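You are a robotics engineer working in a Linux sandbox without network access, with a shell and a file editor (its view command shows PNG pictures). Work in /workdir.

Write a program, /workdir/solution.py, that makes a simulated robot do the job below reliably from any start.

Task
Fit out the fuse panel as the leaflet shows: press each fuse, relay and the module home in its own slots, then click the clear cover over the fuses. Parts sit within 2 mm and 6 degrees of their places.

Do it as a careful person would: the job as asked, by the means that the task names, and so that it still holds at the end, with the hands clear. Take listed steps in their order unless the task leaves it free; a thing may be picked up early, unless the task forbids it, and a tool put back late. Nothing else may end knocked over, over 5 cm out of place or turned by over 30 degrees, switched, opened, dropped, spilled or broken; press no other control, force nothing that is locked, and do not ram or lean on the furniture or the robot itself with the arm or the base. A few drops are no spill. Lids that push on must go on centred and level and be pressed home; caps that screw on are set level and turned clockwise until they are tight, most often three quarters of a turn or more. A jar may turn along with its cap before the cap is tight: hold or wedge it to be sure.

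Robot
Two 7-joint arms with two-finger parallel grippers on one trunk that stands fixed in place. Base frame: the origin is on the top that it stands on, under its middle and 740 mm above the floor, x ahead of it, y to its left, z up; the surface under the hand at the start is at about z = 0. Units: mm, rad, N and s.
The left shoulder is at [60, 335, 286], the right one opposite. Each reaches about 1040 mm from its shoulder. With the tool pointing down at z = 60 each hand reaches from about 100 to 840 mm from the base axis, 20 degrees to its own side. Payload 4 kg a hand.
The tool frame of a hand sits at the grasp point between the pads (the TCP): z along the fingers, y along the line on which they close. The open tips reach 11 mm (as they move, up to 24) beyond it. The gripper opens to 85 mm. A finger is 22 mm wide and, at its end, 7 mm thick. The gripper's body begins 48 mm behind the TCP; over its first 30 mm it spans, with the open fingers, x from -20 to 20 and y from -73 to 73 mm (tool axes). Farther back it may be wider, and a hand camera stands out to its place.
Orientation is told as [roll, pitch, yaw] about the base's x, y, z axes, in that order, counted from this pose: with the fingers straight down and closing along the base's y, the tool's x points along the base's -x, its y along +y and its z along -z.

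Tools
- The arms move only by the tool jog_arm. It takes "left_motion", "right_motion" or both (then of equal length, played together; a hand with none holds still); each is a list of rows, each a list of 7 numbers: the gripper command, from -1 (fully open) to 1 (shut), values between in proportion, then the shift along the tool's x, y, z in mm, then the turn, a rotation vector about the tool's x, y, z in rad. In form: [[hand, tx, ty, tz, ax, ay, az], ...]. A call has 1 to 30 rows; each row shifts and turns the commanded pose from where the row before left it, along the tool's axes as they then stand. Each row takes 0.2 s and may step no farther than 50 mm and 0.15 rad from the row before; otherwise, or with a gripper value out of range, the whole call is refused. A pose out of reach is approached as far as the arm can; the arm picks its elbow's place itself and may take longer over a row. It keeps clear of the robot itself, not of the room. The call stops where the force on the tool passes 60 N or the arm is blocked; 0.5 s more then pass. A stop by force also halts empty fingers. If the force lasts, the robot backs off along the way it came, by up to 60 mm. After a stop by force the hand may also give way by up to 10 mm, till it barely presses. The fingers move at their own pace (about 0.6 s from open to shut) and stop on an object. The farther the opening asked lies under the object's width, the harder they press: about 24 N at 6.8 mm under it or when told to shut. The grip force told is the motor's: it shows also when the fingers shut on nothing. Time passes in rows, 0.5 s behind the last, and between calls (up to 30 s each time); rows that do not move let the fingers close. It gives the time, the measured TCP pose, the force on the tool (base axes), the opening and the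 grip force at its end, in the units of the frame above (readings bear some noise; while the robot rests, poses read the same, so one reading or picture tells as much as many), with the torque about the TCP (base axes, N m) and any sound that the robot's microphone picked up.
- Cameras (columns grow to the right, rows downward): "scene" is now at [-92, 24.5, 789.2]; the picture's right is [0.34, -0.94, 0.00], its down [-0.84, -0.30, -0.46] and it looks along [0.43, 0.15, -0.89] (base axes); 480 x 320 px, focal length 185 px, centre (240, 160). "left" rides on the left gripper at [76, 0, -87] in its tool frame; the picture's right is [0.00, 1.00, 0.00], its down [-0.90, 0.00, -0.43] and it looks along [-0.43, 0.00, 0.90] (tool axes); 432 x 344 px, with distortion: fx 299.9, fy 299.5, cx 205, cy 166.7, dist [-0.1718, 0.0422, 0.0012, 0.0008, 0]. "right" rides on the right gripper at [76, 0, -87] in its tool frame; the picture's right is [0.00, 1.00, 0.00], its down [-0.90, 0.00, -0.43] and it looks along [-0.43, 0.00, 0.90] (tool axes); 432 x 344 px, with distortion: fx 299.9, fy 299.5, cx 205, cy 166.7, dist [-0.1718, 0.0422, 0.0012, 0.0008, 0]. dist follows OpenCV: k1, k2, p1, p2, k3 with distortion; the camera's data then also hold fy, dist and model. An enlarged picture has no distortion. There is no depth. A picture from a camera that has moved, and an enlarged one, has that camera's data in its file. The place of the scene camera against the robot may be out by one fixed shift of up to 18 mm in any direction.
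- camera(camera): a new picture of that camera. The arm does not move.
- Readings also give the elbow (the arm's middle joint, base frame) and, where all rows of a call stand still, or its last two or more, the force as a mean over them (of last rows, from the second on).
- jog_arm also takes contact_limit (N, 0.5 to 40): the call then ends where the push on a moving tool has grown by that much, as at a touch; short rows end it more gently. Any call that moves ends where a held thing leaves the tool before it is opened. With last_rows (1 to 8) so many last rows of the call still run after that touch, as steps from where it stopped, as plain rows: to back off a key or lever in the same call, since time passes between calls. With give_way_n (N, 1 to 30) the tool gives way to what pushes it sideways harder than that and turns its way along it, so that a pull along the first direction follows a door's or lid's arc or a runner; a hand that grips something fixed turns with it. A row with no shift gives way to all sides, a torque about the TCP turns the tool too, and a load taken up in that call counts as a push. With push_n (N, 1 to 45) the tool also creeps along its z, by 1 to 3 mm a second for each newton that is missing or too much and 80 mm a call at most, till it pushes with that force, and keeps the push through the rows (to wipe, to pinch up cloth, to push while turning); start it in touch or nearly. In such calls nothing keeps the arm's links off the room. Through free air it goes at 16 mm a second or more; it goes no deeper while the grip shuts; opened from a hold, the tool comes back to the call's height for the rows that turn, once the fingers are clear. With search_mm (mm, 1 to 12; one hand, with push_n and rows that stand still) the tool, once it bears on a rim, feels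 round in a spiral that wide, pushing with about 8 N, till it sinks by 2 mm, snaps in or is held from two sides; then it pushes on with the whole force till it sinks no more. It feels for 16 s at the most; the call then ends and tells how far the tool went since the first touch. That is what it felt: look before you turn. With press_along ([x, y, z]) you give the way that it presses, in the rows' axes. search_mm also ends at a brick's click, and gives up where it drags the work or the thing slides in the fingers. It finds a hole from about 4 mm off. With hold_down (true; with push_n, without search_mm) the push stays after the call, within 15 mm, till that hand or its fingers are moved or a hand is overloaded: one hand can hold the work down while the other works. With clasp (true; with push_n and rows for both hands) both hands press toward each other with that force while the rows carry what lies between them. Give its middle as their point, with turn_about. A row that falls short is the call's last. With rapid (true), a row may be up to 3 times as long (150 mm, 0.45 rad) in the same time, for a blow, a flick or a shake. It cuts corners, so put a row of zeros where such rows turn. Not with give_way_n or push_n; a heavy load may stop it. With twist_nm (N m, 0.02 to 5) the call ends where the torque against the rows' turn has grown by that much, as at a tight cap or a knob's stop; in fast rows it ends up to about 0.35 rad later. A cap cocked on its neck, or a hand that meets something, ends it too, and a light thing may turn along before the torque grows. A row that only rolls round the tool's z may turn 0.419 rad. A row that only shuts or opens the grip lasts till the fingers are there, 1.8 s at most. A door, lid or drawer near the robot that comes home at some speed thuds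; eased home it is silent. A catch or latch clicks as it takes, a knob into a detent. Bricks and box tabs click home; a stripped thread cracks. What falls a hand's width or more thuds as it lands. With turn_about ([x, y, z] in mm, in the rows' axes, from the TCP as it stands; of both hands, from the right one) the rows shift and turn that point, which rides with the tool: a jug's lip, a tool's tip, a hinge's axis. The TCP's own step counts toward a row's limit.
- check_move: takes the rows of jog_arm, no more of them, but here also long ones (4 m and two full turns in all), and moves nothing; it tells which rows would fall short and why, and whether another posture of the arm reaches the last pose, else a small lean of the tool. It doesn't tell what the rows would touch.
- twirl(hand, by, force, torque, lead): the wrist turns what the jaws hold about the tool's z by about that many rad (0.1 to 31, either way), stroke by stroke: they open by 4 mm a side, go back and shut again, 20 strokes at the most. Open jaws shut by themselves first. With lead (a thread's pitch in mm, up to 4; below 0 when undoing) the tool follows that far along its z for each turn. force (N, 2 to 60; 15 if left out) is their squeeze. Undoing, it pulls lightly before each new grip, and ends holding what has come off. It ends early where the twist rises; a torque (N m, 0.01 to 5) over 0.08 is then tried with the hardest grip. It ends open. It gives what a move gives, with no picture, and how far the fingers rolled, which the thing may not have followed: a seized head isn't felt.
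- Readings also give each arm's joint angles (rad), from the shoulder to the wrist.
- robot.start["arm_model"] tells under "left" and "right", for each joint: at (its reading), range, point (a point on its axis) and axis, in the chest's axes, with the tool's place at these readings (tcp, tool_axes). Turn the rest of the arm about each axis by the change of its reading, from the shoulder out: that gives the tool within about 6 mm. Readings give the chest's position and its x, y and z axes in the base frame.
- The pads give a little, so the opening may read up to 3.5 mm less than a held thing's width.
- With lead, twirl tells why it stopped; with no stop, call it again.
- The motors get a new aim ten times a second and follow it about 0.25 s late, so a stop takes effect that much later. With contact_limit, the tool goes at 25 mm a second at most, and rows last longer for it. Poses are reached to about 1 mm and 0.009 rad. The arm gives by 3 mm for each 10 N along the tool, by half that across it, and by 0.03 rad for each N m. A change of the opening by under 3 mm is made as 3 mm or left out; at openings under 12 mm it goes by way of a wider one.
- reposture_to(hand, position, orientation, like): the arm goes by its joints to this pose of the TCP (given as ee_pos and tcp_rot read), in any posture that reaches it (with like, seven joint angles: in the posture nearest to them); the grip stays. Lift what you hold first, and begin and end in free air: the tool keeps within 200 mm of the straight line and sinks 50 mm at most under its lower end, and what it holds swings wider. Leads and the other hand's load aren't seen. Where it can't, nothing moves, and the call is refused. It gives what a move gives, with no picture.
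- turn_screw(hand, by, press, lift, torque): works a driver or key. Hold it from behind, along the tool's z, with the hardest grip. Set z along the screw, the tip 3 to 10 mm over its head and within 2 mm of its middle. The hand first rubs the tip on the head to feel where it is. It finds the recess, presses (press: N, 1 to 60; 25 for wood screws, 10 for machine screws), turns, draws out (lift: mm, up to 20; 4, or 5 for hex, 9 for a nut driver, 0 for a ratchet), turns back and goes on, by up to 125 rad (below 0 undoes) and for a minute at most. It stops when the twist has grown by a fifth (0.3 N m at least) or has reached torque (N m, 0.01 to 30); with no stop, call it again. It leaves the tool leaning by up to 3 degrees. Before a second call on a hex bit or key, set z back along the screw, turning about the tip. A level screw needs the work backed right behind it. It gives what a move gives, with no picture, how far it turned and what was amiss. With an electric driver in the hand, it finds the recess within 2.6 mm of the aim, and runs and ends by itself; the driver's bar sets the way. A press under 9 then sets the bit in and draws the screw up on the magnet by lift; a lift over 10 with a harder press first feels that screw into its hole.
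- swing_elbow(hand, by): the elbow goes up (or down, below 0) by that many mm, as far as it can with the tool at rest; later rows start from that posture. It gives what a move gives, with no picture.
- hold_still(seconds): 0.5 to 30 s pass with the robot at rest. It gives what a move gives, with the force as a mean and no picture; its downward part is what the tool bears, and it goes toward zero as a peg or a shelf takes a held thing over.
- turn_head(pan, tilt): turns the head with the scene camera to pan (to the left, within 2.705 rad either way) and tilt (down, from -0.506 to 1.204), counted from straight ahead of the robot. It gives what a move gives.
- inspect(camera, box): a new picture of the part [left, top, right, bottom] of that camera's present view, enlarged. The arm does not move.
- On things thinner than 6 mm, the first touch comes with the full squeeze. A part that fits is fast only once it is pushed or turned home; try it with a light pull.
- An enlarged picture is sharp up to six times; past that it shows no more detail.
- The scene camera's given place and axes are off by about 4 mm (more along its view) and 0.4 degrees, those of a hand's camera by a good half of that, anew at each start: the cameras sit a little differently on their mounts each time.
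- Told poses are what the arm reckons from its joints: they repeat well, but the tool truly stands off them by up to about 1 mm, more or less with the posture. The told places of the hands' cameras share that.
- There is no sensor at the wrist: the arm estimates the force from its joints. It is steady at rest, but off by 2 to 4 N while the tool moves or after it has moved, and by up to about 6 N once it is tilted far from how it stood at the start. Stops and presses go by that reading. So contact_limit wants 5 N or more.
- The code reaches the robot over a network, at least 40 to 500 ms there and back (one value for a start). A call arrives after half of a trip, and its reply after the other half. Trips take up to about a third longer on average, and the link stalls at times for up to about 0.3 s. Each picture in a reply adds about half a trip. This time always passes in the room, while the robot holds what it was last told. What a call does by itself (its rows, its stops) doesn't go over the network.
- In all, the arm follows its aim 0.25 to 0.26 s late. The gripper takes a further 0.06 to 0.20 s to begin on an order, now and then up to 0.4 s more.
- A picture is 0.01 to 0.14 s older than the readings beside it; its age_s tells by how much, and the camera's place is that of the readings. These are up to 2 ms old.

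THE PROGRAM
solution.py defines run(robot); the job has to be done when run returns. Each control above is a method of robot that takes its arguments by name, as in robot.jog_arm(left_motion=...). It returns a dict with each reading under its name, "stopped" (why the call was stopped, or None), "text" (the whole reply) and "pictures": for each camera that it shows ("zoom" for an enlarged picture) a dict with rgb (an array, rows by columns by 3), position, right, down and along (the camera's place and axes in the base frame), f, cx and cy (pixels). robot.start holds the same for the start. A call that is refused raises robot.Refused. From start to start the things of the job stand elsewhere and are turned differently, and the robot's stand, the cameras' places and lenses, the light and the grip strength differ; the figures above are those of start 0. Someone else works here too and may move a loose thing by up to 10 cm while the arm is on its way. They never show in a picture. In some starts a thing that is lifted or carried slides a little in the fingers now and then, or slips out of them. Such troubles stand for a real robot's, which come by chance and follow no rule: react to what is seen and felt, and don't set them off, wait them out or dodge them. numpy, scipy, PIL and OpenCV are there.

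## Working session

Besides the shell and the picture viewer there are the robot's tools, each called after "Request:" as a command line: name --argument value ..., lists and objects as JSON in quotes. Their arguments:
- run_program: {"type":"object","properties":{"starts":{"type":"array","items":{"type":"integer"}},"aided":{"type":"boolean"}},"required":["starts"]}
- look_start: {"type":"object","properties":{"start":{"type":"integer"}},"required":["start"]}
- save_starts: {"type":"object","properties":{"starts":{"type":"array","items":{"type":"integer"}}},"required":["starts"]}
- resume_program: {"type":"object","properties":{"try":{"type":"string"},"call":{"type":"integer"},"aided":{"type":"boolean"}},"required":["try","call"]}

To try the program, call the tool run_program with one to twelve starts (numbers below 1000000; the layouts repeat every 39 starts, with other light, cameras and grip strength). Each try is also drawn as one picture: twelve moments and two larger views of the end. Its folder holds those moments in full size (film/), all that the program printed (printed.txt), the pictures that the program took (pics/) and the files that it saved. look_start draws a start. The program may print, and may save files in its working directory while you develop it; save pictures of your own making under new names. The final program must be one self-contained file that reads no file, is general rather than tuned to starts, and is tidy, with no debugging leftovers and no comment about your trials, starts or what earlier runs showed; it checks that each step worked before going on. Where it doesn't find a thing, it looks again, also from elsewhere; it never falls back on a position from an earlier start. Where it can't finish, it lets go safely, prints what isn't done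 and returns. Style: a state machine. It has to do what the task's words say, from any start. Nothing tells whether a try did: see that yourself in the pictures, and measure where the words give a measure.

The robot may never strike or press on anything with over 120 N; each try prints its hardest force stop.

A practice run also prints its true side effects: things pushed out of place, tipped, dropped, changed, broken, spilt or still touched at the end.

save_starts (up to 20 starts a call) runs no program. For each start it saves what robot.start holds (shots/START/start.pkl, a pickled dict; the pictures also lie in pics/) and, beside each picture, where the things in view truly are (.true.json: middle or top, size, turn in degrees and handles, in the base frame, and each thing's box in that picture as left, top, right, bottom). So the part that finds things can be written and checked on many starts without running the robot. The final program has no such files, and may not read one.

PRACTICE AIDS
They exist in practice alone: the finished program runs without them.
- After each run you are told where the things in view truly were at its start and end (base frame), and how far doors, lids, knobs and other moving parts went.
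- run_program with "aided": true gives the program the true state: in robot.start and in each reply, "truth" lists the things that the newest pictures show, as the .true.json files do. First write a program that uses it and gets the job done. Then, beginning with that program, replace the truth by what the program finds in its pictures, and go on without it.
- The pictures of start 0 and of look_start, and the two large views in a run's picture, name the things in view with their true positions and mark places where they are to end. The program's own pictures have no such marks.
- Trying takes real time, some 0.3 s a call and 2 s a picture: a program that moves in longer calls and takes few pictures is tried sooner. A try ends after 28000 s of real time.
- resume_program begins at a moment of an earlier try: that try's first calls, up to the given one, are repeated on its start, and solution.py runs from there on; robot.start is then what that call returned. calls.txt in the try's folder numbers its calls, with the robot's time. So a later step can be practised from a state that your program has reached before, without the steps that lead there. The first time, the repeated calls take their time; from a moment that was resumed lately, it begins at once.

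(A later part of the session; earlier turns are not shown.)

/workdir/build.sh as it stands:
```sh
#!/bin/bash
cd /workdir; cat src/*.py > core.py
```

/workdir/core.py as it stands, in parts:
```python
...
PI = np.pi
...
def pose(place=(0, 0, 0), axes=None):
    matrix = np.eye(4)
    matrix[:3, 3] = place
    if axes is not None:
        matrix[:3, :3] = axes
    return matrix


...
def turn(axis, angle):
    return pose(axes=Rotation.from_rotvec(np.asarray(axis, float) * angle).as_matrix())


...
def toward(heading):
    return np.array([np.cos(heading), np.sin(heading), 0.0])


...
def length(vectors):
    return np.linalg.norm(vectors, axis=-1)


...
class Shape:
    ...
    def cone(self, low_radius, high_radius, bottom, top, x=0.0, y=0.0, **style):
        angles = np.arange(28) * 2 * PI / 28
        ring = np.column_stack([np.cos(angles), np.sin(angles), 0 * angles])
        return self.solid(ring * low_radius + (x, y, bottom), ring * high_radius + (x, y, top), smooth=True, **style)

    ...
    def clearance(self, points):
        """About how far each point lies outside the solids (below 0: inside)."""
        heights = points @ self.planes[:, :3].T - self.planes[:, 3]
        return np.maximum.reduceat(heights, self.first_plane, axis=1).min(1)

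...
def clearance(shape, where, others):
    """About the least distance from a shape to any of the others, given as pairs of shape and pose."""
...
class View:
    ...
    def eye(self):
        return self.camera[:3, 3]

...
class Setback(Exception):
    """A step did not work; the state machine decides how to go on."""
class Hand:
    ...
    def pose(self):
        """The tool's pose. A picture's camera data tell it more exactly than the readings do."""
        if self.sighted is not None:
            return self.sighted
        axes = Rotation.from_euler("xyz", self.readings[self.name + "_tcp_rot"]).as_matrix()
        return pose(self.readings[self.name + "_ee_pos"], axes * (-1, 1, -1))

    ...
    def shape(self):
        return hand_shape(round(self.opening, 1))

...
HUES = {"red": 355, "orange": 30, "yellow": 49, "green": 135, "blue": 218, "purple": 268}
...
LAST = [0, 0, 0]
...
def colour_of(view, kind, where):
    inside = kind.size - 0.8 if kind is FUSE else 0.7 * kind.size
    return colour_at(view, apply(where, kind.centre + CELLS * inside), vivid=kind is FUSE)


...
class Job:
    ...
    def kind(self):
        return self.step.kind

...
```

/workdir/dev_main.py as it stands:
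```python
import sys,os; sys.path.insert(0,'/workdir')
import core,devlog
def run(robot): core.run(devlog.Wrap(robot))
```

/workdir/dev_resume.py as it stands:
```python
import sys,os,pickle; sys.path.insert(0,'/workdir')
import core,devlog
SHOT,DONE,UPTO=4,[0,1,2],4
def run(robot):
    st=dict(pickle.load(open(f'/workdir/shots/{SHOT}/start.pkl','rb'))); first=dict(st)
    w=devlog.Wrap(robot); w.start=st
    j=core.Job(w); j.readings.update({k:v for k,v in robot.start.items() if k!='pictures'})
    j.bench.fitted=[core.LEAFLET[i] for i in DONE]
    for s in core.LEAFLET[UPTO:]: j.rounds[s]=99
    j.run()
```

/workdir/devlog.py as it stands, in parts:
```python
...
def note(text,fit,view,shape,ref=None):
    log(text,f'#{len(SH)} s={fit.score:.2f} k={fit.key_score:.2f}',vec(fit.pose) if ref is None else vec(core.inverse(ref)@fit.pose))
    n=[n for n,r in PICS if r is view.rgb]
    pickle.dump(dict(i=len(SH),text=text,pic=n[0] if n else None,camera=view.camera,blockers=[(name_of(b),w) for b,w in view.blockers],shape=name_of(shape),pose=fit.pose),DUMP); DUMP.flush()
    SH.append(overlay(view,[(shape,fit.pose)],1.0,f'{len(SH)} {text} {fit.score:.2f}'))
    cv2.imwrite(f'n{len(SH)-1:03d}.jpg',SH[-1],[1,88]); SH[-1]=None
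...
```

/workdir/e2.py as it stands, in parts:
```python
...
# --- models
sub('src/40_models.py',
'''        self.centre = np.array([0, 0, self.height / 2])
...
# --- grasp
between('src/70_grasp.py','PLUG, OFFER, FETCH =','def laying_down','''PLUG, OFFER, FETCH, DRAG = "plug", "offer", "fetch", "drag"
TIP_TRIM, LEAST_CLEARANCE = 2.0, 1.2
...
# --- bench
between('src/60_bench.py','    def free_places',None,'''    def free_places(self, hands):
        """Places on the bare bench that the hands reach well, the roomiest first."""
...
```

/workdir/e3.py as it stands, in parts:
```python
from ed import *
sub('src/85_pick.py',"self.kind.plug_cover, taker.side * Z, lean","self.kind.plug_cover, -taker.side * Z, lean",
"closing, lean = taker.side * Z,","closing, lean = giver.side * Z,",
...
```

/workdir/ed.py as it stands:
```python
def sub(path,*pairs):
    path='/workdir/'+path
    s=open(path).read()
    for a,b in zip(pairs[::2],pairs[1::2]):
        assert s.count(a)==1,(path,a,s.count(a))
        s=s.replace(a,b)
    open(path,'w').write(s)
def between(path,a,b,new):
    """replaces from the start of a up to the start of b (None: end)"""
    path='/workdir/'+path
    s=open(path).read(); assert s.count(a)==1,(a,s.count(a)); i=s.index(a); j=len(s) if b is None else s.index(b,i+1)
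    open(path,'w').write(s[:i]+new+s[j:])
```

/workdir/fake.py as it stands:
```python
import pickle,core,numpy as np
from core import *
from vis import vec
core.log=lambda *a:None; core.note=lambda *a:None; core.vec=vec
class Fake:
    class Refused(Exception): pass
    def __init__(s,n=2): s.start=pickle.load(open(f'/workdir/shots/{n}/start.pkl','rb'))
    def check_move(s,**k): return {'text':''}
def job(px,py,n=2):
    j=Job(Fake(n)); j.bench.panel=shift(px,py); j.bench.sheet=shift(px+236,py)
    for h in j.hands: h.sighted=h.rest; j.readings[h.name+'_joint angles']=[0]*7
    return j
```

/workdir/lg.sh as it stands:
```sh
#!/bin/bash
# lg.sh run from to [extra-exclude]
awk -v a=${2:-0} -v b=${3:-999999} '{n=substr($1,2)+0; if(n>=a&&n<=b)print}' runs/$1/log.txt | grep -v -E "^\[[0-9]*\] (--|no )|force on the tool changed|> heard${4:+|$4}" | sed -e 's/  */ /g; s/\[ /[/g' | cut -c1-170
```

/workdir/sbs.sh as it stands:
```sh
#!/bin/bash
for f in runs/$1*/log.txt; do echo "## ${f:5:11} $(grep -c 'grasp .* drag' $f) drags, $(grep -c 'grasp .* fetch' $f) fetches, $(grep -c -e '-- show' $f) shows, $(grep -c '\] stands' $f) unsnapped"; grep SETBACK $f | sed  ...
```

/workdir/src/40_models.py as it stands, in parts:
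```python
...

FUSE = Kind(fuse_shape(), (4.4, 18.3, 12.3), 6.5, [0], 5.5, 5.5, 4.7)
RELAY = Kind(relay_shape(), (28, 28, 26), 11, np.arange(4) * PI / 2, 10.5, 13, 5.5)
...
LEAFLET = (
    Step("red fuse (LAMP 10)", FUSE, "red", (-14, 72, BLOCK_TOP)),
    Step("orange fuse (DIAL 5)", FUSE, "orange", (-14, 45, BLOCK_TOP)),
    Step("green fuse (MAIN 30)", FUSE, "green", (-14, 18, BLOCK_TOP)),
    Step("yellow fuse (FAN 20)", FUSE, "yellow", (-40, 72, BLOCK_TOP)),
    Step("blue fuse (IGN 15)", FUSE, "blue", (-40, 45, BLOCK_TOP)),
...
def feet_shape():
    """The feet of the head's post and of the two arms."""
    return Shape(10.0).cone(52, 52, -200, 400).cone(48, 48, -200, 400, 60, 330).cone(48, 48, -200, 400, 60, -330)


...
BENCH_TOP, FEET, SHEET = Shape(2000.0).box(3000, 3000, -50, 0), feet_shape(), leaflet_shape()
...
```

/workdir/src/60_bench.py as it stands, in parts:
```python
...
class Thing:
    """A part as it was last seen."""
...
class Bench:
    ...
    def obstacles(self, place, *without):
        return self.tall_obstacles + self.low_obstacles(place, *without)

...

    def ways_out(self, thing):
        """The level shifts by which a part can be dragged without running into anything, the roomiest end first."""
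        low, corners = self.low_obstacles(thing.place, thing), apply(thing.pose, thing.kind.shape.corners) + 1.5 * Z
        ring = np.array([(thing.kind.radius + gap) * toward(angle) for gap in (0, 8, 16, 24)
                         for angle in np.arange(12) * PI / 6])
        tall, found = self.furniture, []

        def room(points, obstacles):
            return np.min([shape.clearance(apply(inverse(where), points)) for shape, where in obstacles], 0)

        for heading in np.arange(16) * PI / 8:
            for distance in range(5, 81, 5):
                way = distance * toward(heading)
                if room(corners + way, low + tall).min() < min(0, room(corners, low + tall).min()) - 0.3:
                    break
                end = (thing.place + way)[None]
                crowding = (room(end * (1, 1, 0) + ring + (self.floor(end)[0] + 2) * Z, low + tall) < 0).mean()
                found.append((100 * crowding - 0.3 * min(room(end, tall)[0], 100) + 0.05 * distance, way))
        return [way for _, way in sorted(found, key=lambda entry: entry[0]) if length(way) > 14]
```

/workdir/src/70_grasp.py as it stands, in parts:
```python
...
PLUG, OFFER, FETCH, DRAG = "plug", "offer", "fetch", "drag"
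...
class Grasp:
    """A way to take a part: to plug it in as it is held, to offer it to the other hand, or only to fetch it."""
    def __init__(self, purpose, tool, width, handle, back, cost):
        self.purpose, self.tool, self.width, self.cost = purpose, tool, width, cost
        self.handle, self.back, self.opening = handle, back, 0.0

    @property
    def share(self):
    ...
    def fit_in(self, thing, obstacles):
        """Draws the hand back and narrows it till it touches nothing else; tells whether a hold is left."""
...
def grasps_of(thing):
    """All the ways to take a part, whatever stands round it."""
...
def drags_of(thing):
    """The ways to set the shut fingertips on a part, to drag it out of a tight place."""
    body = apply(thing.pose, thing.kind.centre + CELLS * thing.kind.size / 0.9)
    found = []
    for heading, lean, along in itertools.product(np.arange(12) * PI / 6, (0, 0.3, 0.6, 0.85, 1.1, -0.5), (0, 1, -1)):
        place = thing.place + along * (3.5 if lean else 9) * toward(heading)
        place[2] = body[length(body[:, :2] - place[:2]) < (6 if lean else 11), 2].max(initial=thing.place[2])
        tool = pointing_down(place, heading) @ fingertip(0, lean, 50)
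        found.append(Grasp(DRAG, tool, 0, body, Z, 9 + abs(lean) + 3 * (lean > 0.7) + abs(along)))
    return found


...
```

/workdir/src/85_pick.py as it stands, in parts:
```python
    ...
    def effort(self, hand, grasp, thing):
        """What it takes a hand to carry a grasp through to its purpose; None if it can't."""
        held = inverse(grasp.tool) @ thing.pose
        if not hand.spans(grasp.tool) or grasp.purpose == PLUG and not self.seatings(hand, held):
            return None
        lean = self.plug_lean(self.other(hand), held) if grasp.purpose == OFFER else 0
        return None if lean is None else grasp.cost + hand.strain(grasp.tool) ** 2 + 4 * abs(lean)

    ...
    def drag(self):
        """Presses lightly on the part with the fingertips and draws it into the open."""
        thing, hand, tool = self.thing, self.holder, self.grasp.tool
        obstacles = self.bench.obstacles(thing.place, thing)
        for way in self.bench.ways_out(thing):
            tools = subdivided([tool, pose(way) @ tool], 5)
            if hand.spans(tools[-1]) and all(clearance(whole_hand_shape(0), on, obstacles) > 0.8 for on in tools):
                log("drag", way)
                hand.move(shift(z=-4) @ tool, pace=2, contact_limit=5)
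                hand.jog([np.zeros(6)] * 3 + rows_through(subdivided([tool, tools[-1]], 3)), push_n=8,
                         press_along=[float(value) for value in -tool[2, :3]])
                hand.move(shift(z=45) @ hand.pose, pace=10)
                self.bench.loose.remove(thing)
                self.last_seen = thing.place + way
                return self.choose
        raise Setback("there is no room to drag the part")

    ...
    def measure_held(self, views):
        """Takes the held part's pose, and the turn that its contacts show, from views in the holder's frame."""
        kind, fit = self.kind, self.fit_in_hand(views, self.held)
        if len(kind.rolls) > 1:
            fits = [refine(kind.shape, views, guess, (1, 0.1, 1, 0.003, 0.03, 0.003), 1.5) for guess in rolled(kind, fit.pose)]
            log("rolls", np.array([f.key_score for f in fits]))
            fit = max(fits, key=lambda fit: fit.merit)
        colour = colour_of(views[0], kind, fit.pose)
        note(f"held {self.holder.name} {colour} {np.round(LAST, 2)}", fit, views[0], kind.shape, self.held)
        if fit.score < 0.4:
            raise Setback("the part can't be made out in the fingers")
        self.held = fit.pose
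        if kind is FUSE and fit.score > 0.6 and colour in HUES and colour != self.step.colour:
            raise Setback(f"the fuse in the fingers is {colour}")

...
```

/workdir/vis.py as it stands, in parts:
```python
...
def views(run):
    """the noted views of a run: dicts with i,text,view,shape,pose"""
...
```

```bash
cd /workdir; python - <<'E'
from ed import *
sub('src/40_models.py','.cone(52, 52, -200, 400).cone(48, 48, -200, 400, 60, 330).cone(48, 48, -200, 400, 60, -330)','.cone(51, 51, -200, 400).cone(46, 46, -200, 400, 60, 330).cone(46, 46, -200, 400, 60, -330)')
sub('src/60_bench.py','''    def ways_out(self, thing):
        """The level shifts by which a part can be dragged without running into anything, the roomiest end first."""''','''    def ways_out(self, thing, off_centre):
        """The level shifts by which a part can be dragged without running into anything, the roomiest end first.
        A part that is pressed off its centre tips over when it is drawn to that side."""''',
'''                found.append((100 * crowding - 0.3 * min(room(end, tall)[0], 100) + 0.05 * distance, way))''',
'''                cost = 100 * crowding - 0.3 * min(room(end, tall)[0], 100) + 0.05 * distance
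                found.append((cost + 25 * max(off_centre @ toward(heading), 0), way))''')
sub('src/70_grasp.py','''        self.handle, self.back, self.opening = handle, back, 0.0
''','''        self.handle, self.back, self.opening = handle, back, 0.0
        self.off_centre = np.zeros(3)
''','''        found.append(Grasp(DRAG, tool, 0, body, Z, 9 + abs(lean) + 3 * (lean > 0.7) + abs(along)))
''','''        found.append(Grasp(DRAG, tool, 0, body, Z, 9 + abs(lean) + 3 * (lean > 0.7) + abs(along)))
        found[-1].off_centre = (place - thing.place) * bool(lean)
''')
sub('src/85_pick.py','self.bench.ways_out(thing):','self.bench.ways_out(thing, self.grasp.off_centre):')
E
./build.sh; python - <<'E'
from fake import *
import time
j=job(224,88); 
for r in (54,56,60):
  out=[]
  for hd in range(0,360,30):
    w=pose((60+r*np.cos(-1.3),330+r*np.sin(-1.3),2.5))@turn(Z,np.radians(hd))@turn(Y,PI/2)@pose(-FUSE.shape.middle)
    if clearance(FUSE.shape,w,[(FEET,np.eye(4))])<-1.3: out.append('.'); continue
    t=Thing(FUSE,'yellow',w); j.bench.loose=[t]; j.step=LEAFLET[3]
    o=[(j.effort(h,g,t),h,g) for g in grasps_of(t) for h in j.hands]; o=sorted([x for x in o if x[0] is not None],key=lambda x:x[0])
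    for c,h,g in o:
        if g.fit_in(t,j.bench.obstacles(t.place,t)): out.append(f'{h.name[0]}{g.purpose[0]}{np.arccos(-g.tool[2,2]):.1f}/{g.share:.2f}/{length(g.off_centre[:2]):.0f}'); break
    else: out.append('NONE')
  print(r,out)
E
```

```text
54 ['.', '.', '.', '.', '.', '.', '.', '.', '.', '.', '.', '.']
56 ['rd1.1/0.00/3', 'rd1.1/0.00/3', '.', 'NONE', 'NONE', '.', 'rd1.1/0.00/3', 'rd1.1/0.00/3', 'rd1.1/0.00/0', 'rd1.1/0.00/0', 'rf1.1/0.30/0', 'rd1.1/0.00/0']
60 ['rd1.1/0.00/0', 'rd1.1/0.00/0', 'rd1.1/0.00/3', 'rd1.1/0.00/3', 'rd1.1/0.00/3', 'rd1.1/0.00/3', 'rd1.1/0.00/0', 'rd1.1/0.00/0', 'rd0.8/0.00/0', 'rd0.8/0.00/0', 'rf0.8/0.29/0', 'rd0.8/0.00/0']
```

Request:
resume_program --try "runs/025_start43" --call 706 --aided true

```text
start 43: the program ran to its end; ended at 1245 s after 164 calls; force stops 0; side effects: none; picture: runs/029_start43/film.png
truly, at the start (base frame, mm): red fuse middle [358.0, 293.0, 2.0], turned -28.0 degrees; black relay middle [84.0, -39.0, 14.0], turned 50.0 degrees; blue relay middle [327.0, -190.0, 14.0], turned -87.0 degrees; black relay middle [55.0, -142.0, 14.0], turned 51.0 degrees; flasher relay middle [401.0, 3.0, 15.0], turned -115.0 degrees; ignition module middle [317.0, 77.0, 12.0], turned 85.0 degrees; fuse cover middle [350.0, 193.0, 18.0], turned 73.0 degrees; fuse panel leaflet middle [552.0, 135.0, 133.0], turned -88.0 degrees; fuse holder middle [218.0, 283.0, 7.0], turned -90.0 degrees; ignition holder middle [327.0, -102.0, 7.0], turned -90.0 degrees; relay holder middle [214.0, -112.0, 7.0], turned -90.0 degrees; input shaft middle [392.0, -375.0, 59.0], turned -90.0 degrees; red banded input gear middle [262.0, -302.0, 10.0], turned -90.0 degrees
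truly, at the end (base frame, mm): red fuse middle [210.0, 160.0, 32.0], turned 90.0 degrees; orange fuse middle [210.0, 133.0, 32.0], turned 90.0 degrees; green fuse middle [210.0, 106.0, 32.0], turned 90.0 degrees; yellow fuse middle [184.0, 160.0, 32.0], turned -90.0 degrees; black relay middle [84.0, -39.0, 14.0], turned 50.0 degrees; blue relay middle [327.0, -190.0, 14.0], turned -87.0 degrees; black relay middle [55.0, -142.0, 14.0], turned 51.0 degrees; flasher relay middle [401.0, 3.0, 15.0], turned -115.0 degrees; ignition module middle [317.0, 77.0, 12.0], turned 85.0 degrees; fuse cover middle [350.0, 193.0, 18.0], turned 73.0 degrees; output shaft middle [392.0, -429.0, 59.0], turned -90.0 degrees; large knurled nut middle [382.0, -517.0, 8.0], turned 180.0 degrees; input shaft middle [392.0, -375.0, 59.0], turned -90.0 degrees; ball bearing middle [297.0, -447.0, 5.0], turned -90.0 degrees; ball bearing middle [222.0, -447.0, 5.0], turned -90.0 degrees; gearbox leaflet middle [580.0, -592.0, 133.0], turned -90.0 degrees
Not done: blue fuse (IGN 15), purple fuse (TAIL 3), black relay (START), blue relay (BEAM), black relay (HORN), ignition module, flasher relay, fuse cover
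```

```bash
cd /workdir; ./lg.sh 029_start43 70 999 'untwist|pads|push|panel|own|relay|module|cover|unreached' | cut -c1-130 | head -30
```

```text
[72] ===== yellow fuse (FAN 20)
[73] grasp right drag 13.1 0 0.0 0.0
[76] above #18 s=0.81 k=0.79 [-0.27 0.13 -1.35 -0.27 1.02 0.13]
[79] drag [-0. -80. 0.]
[82] ===== yellow fuse (FAN 20)
[88] FOUND fuse yellow [53.44 0.69 233. ] p=0.46 [75. 194. 3.] #19 s=0.82 k=0.85 [70.14 196.63 3.44 21.85 85.62 -21.97]
[89] grasp right fetch 5.37 18.3 30.3 0.9
[92] above #20 s=0.88 k=0.88 [-0.45 -0.33 -0.2 -0.06 -0.71 -0.52]
[97] width 19.1 [1.2 0.5 1.2] 41.1 [0.29 0.15 -0.7 ] [-1.38 -0.88 -2.73 1.53 -0.36 0.82 -1.73]
[105] ===== yellow fuse (FAN 20)
[109] FOUND fuse yellow [48.4 0.78 193. ] p=0.69 [395. -252. 3.] #21 s=0.89 k=0.90 [389.5 -253.46 3.54 -9.78 86.39 10.81]
[113] grasp left offer 1 18.3 30.3 0.28
[117] above #22 s=0.87 k=0.86 [-1.6 -1.32 0.31 0.06 1.59 -0.32]
[122] width 18.5 [-2.8 1. -0.4] 42.3 [0.1 -0.51 -0.77] [0.89 1.19 -0.54 0.86 0.56 1.19 1.58]
[127] held left yellow [46.28 0.84 133.5 ] #23 s=0.87 k=0.83 [-1.1 0.03 -1.19 0.09 -0.92 0.07]
[130] meet 0 [-0.02 0.75 -0.05 2.09 -0.99 0.97 -0.91] [-0.21 1.04 -1.01 1.92 -0.05 0.42 -0.55]
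[132] held left yellow [50. 0.71 170. ] #26 s=0.82 k=0.80 [0.81 0. 0.69 -0.01 0.19 0.12]
[134] taken 5.1 None 5.3 [-0.9 -0.3 1. ] [-3. 0.1 -1.6]
[138] held right yellow [41.08 0.89 125. ] #28 s=0.70 k=0.81 [-0. 0.07 1.64 -0.09 0. 0. ]
[150] off [0.18 -0.15 9.45 0.08 -0.1 0.02] 6.78 [0.92 0.86 -0.7 1.6 0.66 0.93 -0.28]
[157] touch 0.55 ['snap']
[160] pressed 0.45 ['snap']
```

```bash
cd /workdir; python - <<'E'
from ed import *
sub('src/40_models.py','6.5, [0], 5.5, 5.5, 4.7)','6.5, [0], 5.0, 5.5, 4.7)')
sub('src/85_pick.py','''        colour = colour_of(views[0], kind, fit.pose)
        note(f"held {self.holder.name} {colour} {np.round(LAST, 2)}", fit, views[0], kind.shape, self.held)
''','''        colours = {colour_of(view, kind, fit.pose) for view in views[::-1]}
        note(f"held {self.holder.name} {'/'.join(map(str, colours))} {np.round(LAST, 2)}", fit, views[0], kind.shape, self.held)
''','''colour in HUES and colour != self.step.colour:
            raise Setback(f"the fuse in the fingers is {colour}")''','''colours & HUES.keys() and self.step.colour not in colours:
            raise Setback("the fuse in the fingers has another colour")''')
E
./build.sh; cp dev_main.py solution.py
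```

```text
(no output)
```

Request:
run_program --starts '[39,40,44,45,46,47,48,49,50,55]' --aided true

```text
start 39: the program ran to its end; ended at 1240 s after 745 calls; force stops 0; side effects: none; picture: runs/030_start39/film.png
truly, at the start (base frame, mm): red fuse middle [446.0, 232.0, 2.0], turned -110.0 degrees; orange fuse middle [389.0, 449.0, 2.0], turned 73.0 degrees; yellow fuse middle [423.0, 109.0, 2.0], turned 114.0 degrees; black relay middle [415.0, 49.0, 14.0], turned -55.0 degrees; blue relay middle [318.0, -171.0, 14.0], turned -49.0 degrees; black relay middle [177.0, 62.0, 14.0], turned -139.0 degrees; flasher relay middle [450.0, 175.0, 15.0], turned -73.0 degrees; ignition module middle [449.0, -54.0, 12.0], turned -87.0 degrees; fuse cover middle [375.0, 315.0, 18.0], turned -84.0 degrees; ignition holder middle [377.0, -52.0, 7.0], turned -90.0 degrees; relay holder middle [264.0, -62.0, 7.0], turned -90.0 degrees; fuse panel leaflet middle [599.0, 131.0, 133.0], turned -88.0 degrees; fuse holder middle [268.0, 333.0, 7.0], turned -90.0 degrees; red banded input gear middle [312.0, -252.0, 10.0], turned -90.0 degrees; input shaft middle [442.0, -325.0, 59.0], turned -90.0 degrees; yellow banded input gear middle [357.0, -317.0, 10.0], turned -90.0 degrees
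truly, at the end (base frame, mm): red fuse middle [260.0, 210.0, 32.0], turned 90.0 degrees; orange fuse middle [260.0, 183.0, 32.0], turned 90.0 degrees; green fuse middle [260.0, 156.0, 32.0], turned 90.0 degrees; yellow fuse middle [234.0, 210.0, 32.0], turned 90.0 degrees; blue fuse middle [234.0, 183.0, 32.0], turned 90.0 degrees; purple fuse middle [234.0, 156.0, 32.0], turned 90.0 degrees; black relay middle [307.0, 210.0, 30.0], turned -90.0 degrees; blue relay middle [307.0, 164.0, 30.0], turned -90.0 degrees; black relay middle [307.0, 118.0, 30.0], turned -90.0 degrees; flasher relay middle [307.0, 68.0, 34.0], turned -91.0 degrees; ignition module middle [249.0, 82.0, 39.0], turned -90.0 degrees; fuse cover middle [245.0, 183.0, 40.0], turned 90.0 degrees; output shaft middle [442.0, -379.0, 59.0], turned -90.0 degrees; blue banded output gear middle [267.0, -707.0, 10.0], turned -90.0 degrees; large knurled nut middle [432.0, -467.0, 8.0], turned 180.0 degrees; white banded output gear middle [372.0, -717.0, 10.0], turned -90.0 degrees
The fuse panel is fitted out.

start 40: the program ran to its end; ended at 1658 s after 1219 calls; force stops 0; side effects: none; picture: runs/030_start40/film.png
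truly, at the start (base frame, mm): red fuse middle [372.0, 97.0, 2.0], turned -154.0 degrees; orange fuse middle [385.0, 243.0, 2.0], turned -85.0 degrees; yellow fuse middle [280.0, 411.0, 2.0], turned -167.0 degrees; blue fuse middle [348.0, 468.0, 2.0], turned -121.0 degrees; purple fuse middle [423.0, 159.0, 2.0], turned -137.0 degrees; black relay middle [174.0, 266.0, 14.0], turned -60.0 degrees; blue relay middle [413.0, 45.0, 14.0], turned 172.0 degrees; black relay middle [271.0, -167.0, 14.0], turned 115.0 degrees; flasher relay middle [508.0, -54.0, 15.0], turned 127.0 degrees; ignition module middle [380.0, 315.0, 12.0], turned -96.0 degrees; fuse cover middle [24.0, 214.0, 18.0], turned -90.0 degrees; ignition holder middle [377.0, -52.0, 7.0], turned -90.0 degrees; relay holder middle [264.0, -62.0, 7.0], turned -90.0 degrees; fuse panel leaflet middle [589.0, 201.0, 133.0], turned -89.0 degrees; fuse holder middle [268.0, 333.0, 7.0], turned -90.0 degrees; red banded input gear middle [312.0, -252.0, 10.0], turned -90.0 degrees
truly, at the end (base frame, mm): red fuse middle [260.0, 210.0, 32.0], turned -90.0 degrees; orange fuse middle [260.0, 183.0, 32.0], turned 90.0 degrees; green fuse middle [260.0, 156.0, 32.0], turned 90.0 degrees; yellow fuse middle [234.0, 210.0, 32.0], turned 90.0 degrees; blue fuse middle [234.0, 183.0, 32.0], turned -90.0 degrees; purple fuse middle [234.0, 156.0, 32.0], turned -90.0 degrees; black relay middle [307.0, 210.0, 30.0], turned -90.0 degrees; blue relay middle [307.0, 164.0, 30.0], turned -90.0 degrees; black relay middle [307.0, 118.0, 30.0], turned -91.0 degrees; flasher relay middle [307.0, 68.0, 34.0], turned -90.0 degrees; ignition module middle [249.0, 82.0, 39.0], turned -90.0 degrees; fuse cover middle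 [245.0, 183.0, 40.0], turned 90.0 degrees; output shaft middle [442.0, -379.0, 59.0], turned -90.0 degrees; blue banded output gear middle [267.0, -707.0, 10.0], turned -90.0 degrees; large knurled nut middle [432.0, -467.0, 8.0], turned 180.0 degrees; white banded output gear middle [372.0, -717.0, 10.0], turned -90.0 degrees
The fuse panel is fitted out.

start 44: the program ran to its end; ended at 971 s after 725 calls; force stops 0; side effects: none; picture: runs/030_start44/film.png
truly, at the start (base frame, mm): orange fuse middle [406.0, 344.0, 2.0], turned 117.0 degrees; green fuse middle [476.0, 240.0, 2.0], turned 98.0 degrees; yellow fuse middle [334.0, 94.0, 2.0], turned 168.0 degrees; blue fuse middle [321.0, 7.0, 2.0], turned -60.0 degrees; black relay middle [311.0, -205.0, 14.0], turned 93.0 degrees; blue relay middle [391.0, -193.0, 14.0], turned -162.0 degrees; black relay middle [57.0, -87.0, 14.0], turned 177.0 degrees; flasher relay middle [400.0, 134.0, 15.0], turned -87.0 degrees; ignition module middle [387.0, 34.0, 12.0], turned -132.0 degrees; fuse cover middle [375.0, 231.0, 18.0], turned 17.0 degrees; fuse panel leaflet middle [558.0, -12.0, 133.0], turned -88.0 degrees; ignition holder middle [327.0, -102.0, 7.0], turned -90.0 degrees; relay holder middle [214.0, -112.0, 7.0], turned -90.0 degrees
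truly, at the end (base frame, mm): red fuse middle [210.0, 160.0, 32.0], turned 90.0 degrees; orange fuse middle [210.0, 133.0, 32.0], turned 90.0 degrees; green fuse middle [210.0, 106.0, 32.0], turned 90.0 degrees; blue fuse middle [184.0, 133.0, 32.0], turned 90.0 degrees; purple fuse middle [184.0, 106.0, 32.0], turned 90.0 degrees; black relay middle [257.0, 160.0, 30.0], turned -90.0 degrees; blue relay middle [257.0, 114.0, 30.0], turned -90.0 degrees; black relay middle [257.0, 68.0, 30.0], turned -90.0 degrees; flasher relay middle [258.0, 18.0, 34.0], turned -90.0 degrees; ignition module middle [199.0, 32.0, 39.0], turned -90.0 degrees; fuse cover middle [195.0, 133.0, 40.0], turned -90.0 degrees; output shaft middle [392.0, -429.0, 59.0], turned -90.0 degrees; large knurled nut middle [382.0, -517.0, 8.0], turned 180.0 degrees; input shaft middle [392.0, -375.0, 59.0], turned -90.0 degrees; ball bearing middle [297.0, -447.0, 5.0], turned -90.0 degrees; ball bearing middle [222.0, -447.0, 5.0], turned -90.0 degrees
The fuse panel is fitted out.

start 45: the program ran to its end; ended at 1039 s after 705 calls; force stops 0; side effects: none; picture: runs/030_start45/film.png
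truly, at the start (base frame, mm): red fuse middle [244.0, 668.0, 2.0], turned 35.0 degrees; orange fuse middle [406.0, 345.0, 2.0], turned -131.0 degrees; green fuse middle [96.0, 591.0, 2.0], turned -52.0 degrees; blue fuse middle [148.0, 440.0, 2.0], turned 34.0 degrees; black relay middle [446.0, 149.0, 14.0], turned 54.0 degrees; blue relay middle [177.0, 89.0, 14.0], turned 81.0 degrees; black relay middle [376.0, 63.0, 14.0], turned 150.0 degrees; flasher relay middle [462.0, 256.0, 15.0], turned 103.0 degrees; ignition module middle [405.0, 249.0, 12.0], turned -75.0 degrees; fuse cover middle [388.0, 450.0, 18.0], turned 99.0 degrees; input shaft middle [442.0, -125.0, 59.0], turned -90.0 degrees; red banded input gear middle [312.0, -52.0, 10.0], turned -90.0 degrees; ignition holder middle [377.0, 148.0, 7.0], turned -90.0 degrees; output shaft middle [442.0, -179.0, 59.0], turned -90.0 degrees; yellow banded input gear middle [357.0, -117.0, 10.0], turned -90.0 degrees; relay holder middle [264.0, 138.0, 7.0], turned -90.0 degrees
truly, at the end (base frame, mm): red fuse middle [260.0, 410.0, 32.0], turned 90.0 degrees; orange fuse middle [260.0, 383.0, 32.0], turned 90.0 degrees; green fuse middle [260.0, 356.0, 32.0], turned 90.0 degrees; yellow fuse middle [234.0, 410.0, 32.0], turned 90.0 degrees; blue fuse middle [234.0, 383.0, 32.0], turned 90.0 degrees; purple fuse middle [234.0, 356.0, 32.0], turned 90.0 degrees; black relay middle [307.0, 318.0, 30.0], turned -90.0 degrees; blue relay middle [307.0, 364.0, 30.0], turned -90.0 degrees; black relay middle [307.0, 410.0, 30.0], turned -90.0 degrees; flasher relay middle [307.0, 268.0, 34.0], turned -90.0 degrees; ignition module middle [249.0, 282.0, 39.0], turned -90.0 degrees; fuse cover middle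 [245.0, 383.0, 40.0], turned 90.0 degrees; yellow banded output gear middle [272.0, -612.0, 10.0], turned -90.0 degrees; fuse holder middle [268.0, 533.0, 7.0], turned -90.0 degrees; blue banded output gear middle [267.0, -507.0, 10.0], turned -90.0 degrees; white banded output gear middle [372.0, -517.0, 10.0], turned -90.0 degrees
The fuse panel is fitted out.

start 46: the program ran to its end; ended at 1561 s after 875 calls; force stops 0; side effects: none; picture: runs/030_start46/film.png
truly, at the start (base frame, mm): orange fuse middle [367.0, -267.0, 2.0], turned -171.0 degrees; black relay middle [83.0, -219.0, 14.0], turned -76.0 degrees; blue relay middle [406.0, -223.0, 14.0], turned 90.0 degrees; black relay middle [311.0, -219.0, 14.0], turned 22.0 degrees; flasher relay middle [304.0, -286.0, 15.0], turned -151.0 degrees; ignition module middle [314.0, -401.0, 31.0], turned -86.0 degrees; fuse cover middle [371.0, 114.0, 18.0], turned 18.0 degrees; fuse panel leaflet middle [571.0, -190.0, 133.0], turned -90.0 degrees; ignition holder middle [314.0, -401.0, 7.0], turned -86.0 degrees; input shaft middle [392.0, -675.0, 59.0], turned -90.0 degrees; relay holder middle [214.0, -412.0, 7.0], turned -90.0 degrees; red banded input gear middle [262.0, -602.0, 10.0], turned -90.0 degrees; output shaft middle [392.0, -729.0, 59.0], turned -90.0 degrees; yellow banded input gear middle [307.0, -667.0, 10.0], turned -90.0 degrees; shaft block middle [392.0, -702.0, 12.0], turned -90.0 degrees; fuse holder middle [218.0, -17.0, 7.0], turned -90.0 degrees
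truly, at the end (base frame, mm): red fuse middle [210.0, -140.0, 32.0], turned 90.0 degrees; orange fuse middle [210.0, -167.0, 32.0], turned 90.0 degrees; green fuse middle [210.0, -194.0, 32.0], turned 90.0 degrees; blue fuse middle [184.0, -167.0, 32.0], turned 90.0 degrees; purple fuse middle [184.0, -194.0, 32.0], turned 90.0 degrees; black relay middle [257.0, -232.0, 30.0], turned -90.0 degrees; blue relay middle [257.0, -186.0, 30.0], turned -90.0 degrees; black relay middle [257.0, -140.0, 30.0], turned -90.0 degrees; flasher relay middle [257.0, -282.0, 34.0], turned -90.0 degrees; ignition module middle [199.0, -268.0, 39.0], turned -90.0 degrees; fuse cover middle [195.0, -167.0, 40.0], turned -90.0 degrees; input shaft middle [392.0, -675.0, 59.0], turned -90.0 degrees; output shaft middle [392.0, -729.0, 59.0], turned -90.0 degrees; red banded input gear middle [262.0, -602.0, 10.0], turned -90.0 degrees; yellow banded input gear middle [307.0, -667.0, 10.0], turned -90.0 degrees; red scrap tray middle [215.0, 505.0, 13.0], turned -90.0 degrees
The fuse panel is fitted out.

start 47: the program ran to its end; ended at 1190 s after 782 calls; force stops 0; side effects: none; picture: runs/030_start47/film.png
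truly, at the start (base frame, mm): red fuse middle [418.0, 131.0, 2.0], turned 73.0 degrees; purple fuse middle [310.0, 457.0, 2.0], turned 72.0 degrees; black relay middle [445.0, -44.0, 14.0], turned -128.0 degrees; blue relay middle [227.0, -163.0, 14.0], turned -147.0 degrees; black relay middle [286.0, -169.0, 14.0], turned -114.0 degrees; flasher relay middle [418.0, 55.0, 15.0], turned -140.0 degrees; ignition module middle [445.0, 211.0, 12.0], turned 54.0 degrees; fuse cover middle [428.0, 314.0, 18.0], turned 146.0 degrees; ignition holder middle [377.0, -52.0, 7.0], turned -90.0 degrees; relay holder middle [264.0, -62.0, 7.0], turned -90.0 degrees; fuse panel leaflet middle [612.0, 98.0, 133.0], turned -94.0 degrees; fuse holder middle [268.0, 333.0, 7.0], turned -90.0 degrees; red banded input gear middle [312.0, -252.0, 10.0], turned -90.0 degrees; input shaft middle [442.0, -325.0, 59.0], turned -90.0 degrees; yellow banded input gear middle [357.0, -317.0, 10.0], turned -90.0 degrees; blue banded input gear middle [267.0, -322.0, 10.0], turned -90.0 degrees
truly, at the end (base frame, mm): red fuse middle [260.0, 210.0, 32.0], turned 90.0 degrees; orange fuse middle [260.0, 183.0, 32.0], turned 90.0 degrees; green fuse middle [260.0, 156.0, 32.0], turned -90.0 degrees; blue fuse middle [234.0, 183.0, 32.0], turned 90.0 degrees; purple fuse middle [234.0, 156.0, 32.0], turned 90.0 degrees; black relay middle [307.0, 210.0, 30.0], turned -90.0 degrees; blue relay middle [307.0, 164.0, 30.0], turned -90.0 degrees; black relay middle [307.0, 118.0, 30.0], turned -90.0 degrees; flasher relay middle [307.0, 68.0, 34.0], turned -90.0 degrees; ignition module middle [249.0, 82.0, 39.0], turned -90.0 degrees; fuse cover middle [245.0, 183.0, 40.0], turned -90.0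 degrees; output shaft middle [442.0, -379.0, 59.0], turned -90.0 degrees; blue banded output gear middle [267.0, -707.0, 10.0], turned -90.0 degrees; large knurled nut middle [432.0, -467.0, 8.0], turned -180.0 degrees; white banded output gear middle [372.0, -717.0, 10.0], turned -90.0 degrees; ball bearing middle [347.0, -397.0, 5.0], turned -90.0 degrees
The fuse panel is fitted out.

start 48: the program ran to its end; ended at 1083 s after 809 calls; force stops 0; side effects: none; picture: runs/030_start48/film.png
truly, at the start (base frame, mm): red fuse middle [413.0, 63.0, 2.0], turned -169.0 degrees; green fuse middle [351.0, 440.0, 2.0], turned -110.0 degrees; yellow fuse middle [383.0, 25.0, 2.0], turned -144.0 degrees; blue fuse middle [463.0, 160.0, 2.0], turned -109.0 degrees; purple fuse middle [468.0, 306.0, 2.0], turned 87.0 degrees; black relay middle [133.0, -35.0, 14.0], turned -95.0 degrees; blue relay middle [399.0, 142.0, 14.0], turned 114.0 degrees; black relay middle [467.0, -79.0, 14.0], turned 41.0 degrees; flasher relay middle [460.0, -164.0, 15.0], turned 179.0 degrees; ignition module middle [220.0, -207.0, 12.0], turned -64.0 degrees; fuse cover middle [402.0, 227.0, 18.0], turned -5.0 degrees; input shaft middle [442.0, -325.0, 59.0], turned -90.0 degrees; fuse panel leaflet middle [612.0, 25.0, 133.0], turned -89.0 degrees; output shaft middle [442.0, -379.0, 59.0], turned -90.0 degrees; red banded input gear middle [312.0, -252.0, 10.0], turned -90.0 degrees; yellow banded input gear middle [357.0, -317.0, 10.0], turned -90.0 degrees
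truly, at the end (base frame, mm): red fuse middle [260.0, 210.0, 32.0], turned 90.0 degrees; orange fuse middle [260.0, 183.0, 32.0], turned -90.0 degrees; green fuse middle [260.0, 156.0, 32.0], turned 90.0 degrees; yellow fuse middle [234.0, 210.0, 32.0], turned 90.0 degrees; blue fuse middle [234.0, 183.0, 32.0], turned 90.0 degrees; purple fuse middle [234.0, 156.0, 32.0], turned 90.0 degrees; black relay middle [307.0, 118.0, 30.0], turned -90.0 degrees; blue relay middle [307.0, 164.0, 30.0], turned -91.0 degrees; black relay middle [307.0, 210.0, 30.0], turned -91.0 degrees; flasher relay middle [307.0, 68.0, 34.0], turned -90.0 degrees; ignition module middle [249.0, 82.0, 39.0], turned -90.0 degrees; fuse cover middle [245.0, 183.0, 40.0], turned -90.0 degrees; output shaft middle [442.0, -379.0, 59.0], turned -90.0 degrees; blue banded output gear middle [267.0, -707.0, 10.0], turned -90.0 degrees; large knurled nut middle [432.0, -467.0, 8.0], turned 180.0 degrees; white banded output gear middle [372.0, -717.0, 10.0], turned -90.0 degrees
The fuse panel is fitted out.

start 49: the program ran to its end; ended at 1705 s after 1254 calls; force stops 0; side effects: none; picture: runs/030_start49/film.png
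truly, at the start (base frame, mm): yellow fuse middle [387.0, 340.0, 2.0], turned 65.0 degrees; purple fuse middle [305.0, 442.0, 2.0], turned 5.0 degrees; black relay middle [135.0, -67.0, 14.0], turned -107.0 degrees; blue relay middle [365.0, -175.0, 14.0], turned -68.0 degrees; black relay middle [134.0, -173.0, 14.0], turned -87.0 degrees; flasher relay middle [413.0, 37.0, 15.0], turned -74.0 degrees; ignition module middle [441.0, 127.0, 12.0], turned -41.0 degrees; fuse cover middle [389.0, 229.0, 18.0], turned -165.0 degrees; ignition holder middle [377.0, -52.0, 7.0], turned -90.0 degrees; relay holder middle [264.0, -62.0, 7.0], turned -90.0 degrees; fuse panel leaflet middle [612.0, 233.0, 133.0], turned -86.0 degrees; red banded input gear middle [312.0, -252.0, 10.0], turned -90.0 degrees; fuse holder middle [268.0, 333.0, 7.0], turned -90.0 degrees; input shaft middle [442.0, -325.0, 59.0], turned -90.0 degrees; yellow banded input gear middle [357.0, -317.0, 10.0], turned -90.0 degrees; blue banded input gear middle [267.0, -322.0, 10.0], turned -90.0 degrees
truly, at the end (base frame, mm): orange fuse middle [260.0, 183.0, 32.0], turned 90.0 degrees; green fuse middle [260.0, 156.0, 32.0], turned 90.0 degrees; yellow fuse middle [394.0, 219.0, 27.0], turned -96.0 degrees; purple fuse middle [234.0, 156.0, 32.0], turned 90.0 degrees; black relay middle [307.0, 210.0, 30.0], turned -90.0 degrees; blue relay middle [307.0, 164.0, 30.0], turned -90.0 degrees; black relay middle [307.0, 118.0, 30.0], turned -90.0 degrees; flasher relay middle [307.0, 68.0, 34.0], turned -90.0 degrees; ignition module middle [249.0, 82.0, 39.0], turned -90.0 degrees; fuse cover middle [388.0, 234.0, 18.0], turned -163.0 degrees; output shaft middle [442.0, -379.0, 59.0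], turned -90.0 degrees; blue banded output gear middle [267.0, -707.0, 10.0], turned -90.0 degrees; large knurled nut middle [432.0, -467.0, 8.0], turned 180.0 degrees; white banded output gear middle [372.0, -717.0, 10.0], turned -90.0 degrees; ball bearing middle [347.0, -397.0, 5.0], turned -90.0 degrees; ball bearing middle [272.0, -397.0, 5.0], turned -90.0 degrees
Not done: yellow fuse (FAN 20), blue fuse (IGN 15), fuse cover

start 50: the program ran to its end; ended at 2184 s after 1374 calls; force stops 0; side effects: none; picture: runs/030_start50/film.png
truly, at the start (base frame, mm): red fuse middle [385.0, 216.0, 2.0], turned -157.0 degrees; green fuse middle [398.0, 435.0, 2.0], turned 149.0 degrees; purple fuse middle [433.0, 568.0, 2.0], turned 103.0 degrees; black relay middle [460.0, 139.0, 14.0], turned 105.0 degrees; blue relay middle [462.0, 208.0, 14.0], turned -53.0 degrees; black relay middle [434.0, 272.0, 14.0], turned -3.0 degrees; flasher relay middle [444.0, 400.0, 15.0], turned 108.0 degrees; ignition module middle [375.0, 354.0, 12.0], turned -98.0 degrees; fuse panel leaflet middle [615.0, 446.0, 133.0], turned -84.0 degrees; ignition holder middle [377.0, 148.0, 7.0], turned -90.0 degrees; input shaft middle [442.0, -125.0, 59.0], turned -90.0 degrees; red banded input gear middle [312.0, -52.0, 10.0], turned -90.0 degrees; relay holder middle [264.0, 138.0, 7.0], turned -90.0 degrees; yellow banded input gear middle [357.0, -117.0, 10.0], turned -90.0 degrees; output shaft middle [442.0, -179.0, 59.0], turned -90.0 degrees; blue banded input gear middle [267.0, -122.0, 10.0], turned -90.0 degrees
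truly, at the end (base frame, mm): green fuse middle [260.0, 356.0, 32.0], turned 90.0 degrees; purple fuse middle [234.0, 356.0, 32.0], turned 90.0 degrees; black relay middle [307.0, 410.0, 30.0], turned -91.0 degrees; blue relay middle [307.0, 364.0, 30.0], turned -90.0 degrees; black relay middle [307.0, 318.0, 30.0], turned -90.0 degrees; flasher relay middle [307.0, 268.0, 34.0], turned -90.0 degrees; ignition module middle [249.0, 282.0, 39.0], turned -90.0 degrees; fuse holder middle [268.0, 533.0, 7.0], turned -90.0 degrees; yellow banded output gear middle [272.0, -612.0, 10.0], turned -90.0 degrees; blue banded output gear middle [267.0, -507.0, 10.0], turned -90.0 degrees; white banded output gear middle [372.0, -517.0, 10.0], turned -90.0 degrees; bearing plate middle [462.0, -536.0, 6.0], turned -90.0 degrees; fuse panel leaflet middle [615.0, 446.0, 133.0], turned -84.0 degrees
Not done: yellow fuse (FAN 20), fuse cover

start 55: the program ran to its end; ended at 1600 s after 1058 calls; force stops 0; side effects: none; picture: runs/030_start55/film.png
truly, at the start (base frame, mm): red fuse middle [302.0, 130.0, 8.0], turned 16.0 degrees; orange fuse middle [498.0, 261.0, 2.0], turned -117.0 degrees; blue fuse middle [381.0, 304.0, 2.0], turned -137.0 degrees; purple fuse middle [363.0, 423.0, 2.0], turned -26.0 degrees; black relay middle [466.0, 174.0, 14.0], turned -88.0 degrees; blue relay middle [455.0, 106.0, 14.0], turned 74.0 degrees; black relay middle [95.0, 102.0, 14.0], turned 77.0 degrees; flasher relay middle [470.0, 319.0, 15.0], turned -54.0 degrees; ignition module middle [387.0, 250.0, 12.0], turned -175.0 degrees; ignition holder middle [377.0, 48.0, 7.0], turned -90.0 degrees; relay holder middle [264.0, 38.0, 7.0], turned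 -90.0 degrees; red banded input gear middle [312.0, -152.0, 10.0], turned -90.0 degrees; input shaft middle [442.0, -225.0, 59.0], turned -90.0 degrees; fuse panel leaflet middle [622.0, 195.0, 133.0], turned -92.0 degrees; yellow banded input gear middle [357.0, -217.0, 10.0], turned -90.0 degrees; fuse holder middle [268.0, 433.0, 7.0], turned -90.0 degrees
truly, at the end (base frame, mm): orange fuse middle [260.0, 283.0, 32.0], turned 90.0 degrees; blue fuse middle [234.0, 283.0, 32.0], turned 90.0 degrees; purple fuse middle [234.0, 256.0, 32.0], turned 90.0 degrees; black relay middle [307.0, 218.0, 30.0], turned -91.0 degrees; blue relay middle [307.0, 264.0, 30.0], turned -90.0 degrees; black relay middle [307.0, 310.0, 30.0], turned -90.0 degrees; flasher relay middle [307.0, 168.0, 34.0], turned -92.0 degrees; ignition module middle [249.0, 182.0, 39.0], turned -90.0 degrees; blue banded output gear middle [267.0, -607.0, 10.0], turned -90.0 degrees; white banded output gear middle [372.0, -617.0, 10.0], turned -90.0 degrees; fuse holder middle [268.0, 433.0, 7.0], turned -90.0 degrees; yellow banded output gear middle [272.0, -712.0, 10.0], turned -90.0 degrees; bearing plate middle [462.0, -636.0, 6.0], turned -90.0 degrees; large knurled nut middle [432.0, -367.0, 8.0], turned 180.0 degrees; output shaft middle [442.0, -279.0, 59.0], turned -90.0 degrees; gearbox leaflet middle [631.0, -442.0, 133.0], turned -90.0 degrees
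Not done: yellow fuse (FAN 20), fuse cover
```

```bash
cd /workdir; ./sbs.sh 030 | uniq -f1 -c | cut -c5-140
```

```text
  1 ## 030_start39 1 drags, 4 fetches, 1 shows, 0 unsnapped
  1 [104] red fuse pick the part is no longer there
  1 ## 030_start40 1 drags, 8 fetches, 2 shows, 0 unsnapped
  1 [87] red fuse hand_over the left DROP@24
  1 [126] red fuse hand_over the left DROP@17
  1 [221] orange fuse hand_over the other hand did not shut on the part
  1 [434] blue fuse hand_over the left DROP@20
  1 [501] purple fuse hand_over the left DROP@10
  1 [570] black relay hand_over the left DROP@19
  1 [581] black relay pick the part is no longer there
  1 [678] black relay hand_over the left DROP@7
  1 ## 030_start44 1 drags, 2 fetches, 1 shows, 0 unsnapped
  1 [529] black relay pick the part is no longer there
  1 ## 030_start45 0 drags, 2 fetches, 1 shows, 0 unsnapped
  1 ## 030_start46 2 drags, 5 fetches, 1 shows, 0 unsnapped
  1 ## 030_start47 0 drags, 2 fetches, 3 shows, 0 unsnapped
  1 [233] green fuse plug the part sits badly in the fingers
  1 ## 030_start48 0 drags, 2 fetches, 1 shows, 0 unsnapped
  1 [184] orange fuse plug the right DROP@17
  1 [466] purple fuse hand_over the other hand did not shut on the part
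  1 ## 030_start49 2 drags, 30 fetches, 0 shows, 0 unsnapped
  1 [200] orange fuse hand_over too little of the part stands out of the fingers
  1 [335] yellow fuse hand_over the left DROP@6
 22 [369] yellow fuse pick the fingers met something
  6 [706] blue fuse pick the fingers met something
  1 [808] blue fuse approach it found no way there; nothing moved
  1 [845] blue fuse approach there is no way to take the part
  7 [859] blue fuse pick the fingers met something
  1 ## 030_start50 8 drags, 3 fetches, 2 shows, 0 unsnapped
  1 [77] red fuse pick the part is no longer there
  1 [134] red fuse plug the right DROP@16
  1 [323] yellow fuse hand_over the left DROP@12
 15 [340] yellow fuse approach there is no way to take the part
  1 [984] blue fuse pick the part is no longer there
  1 ## 030_start55 1 drags, 4 fetches, 0 shows, 0 unsnapped
  2 [508] yellow fuse seek the part is nowhere to be seen
  1 [952] ignition module pick the part is no longer there
```

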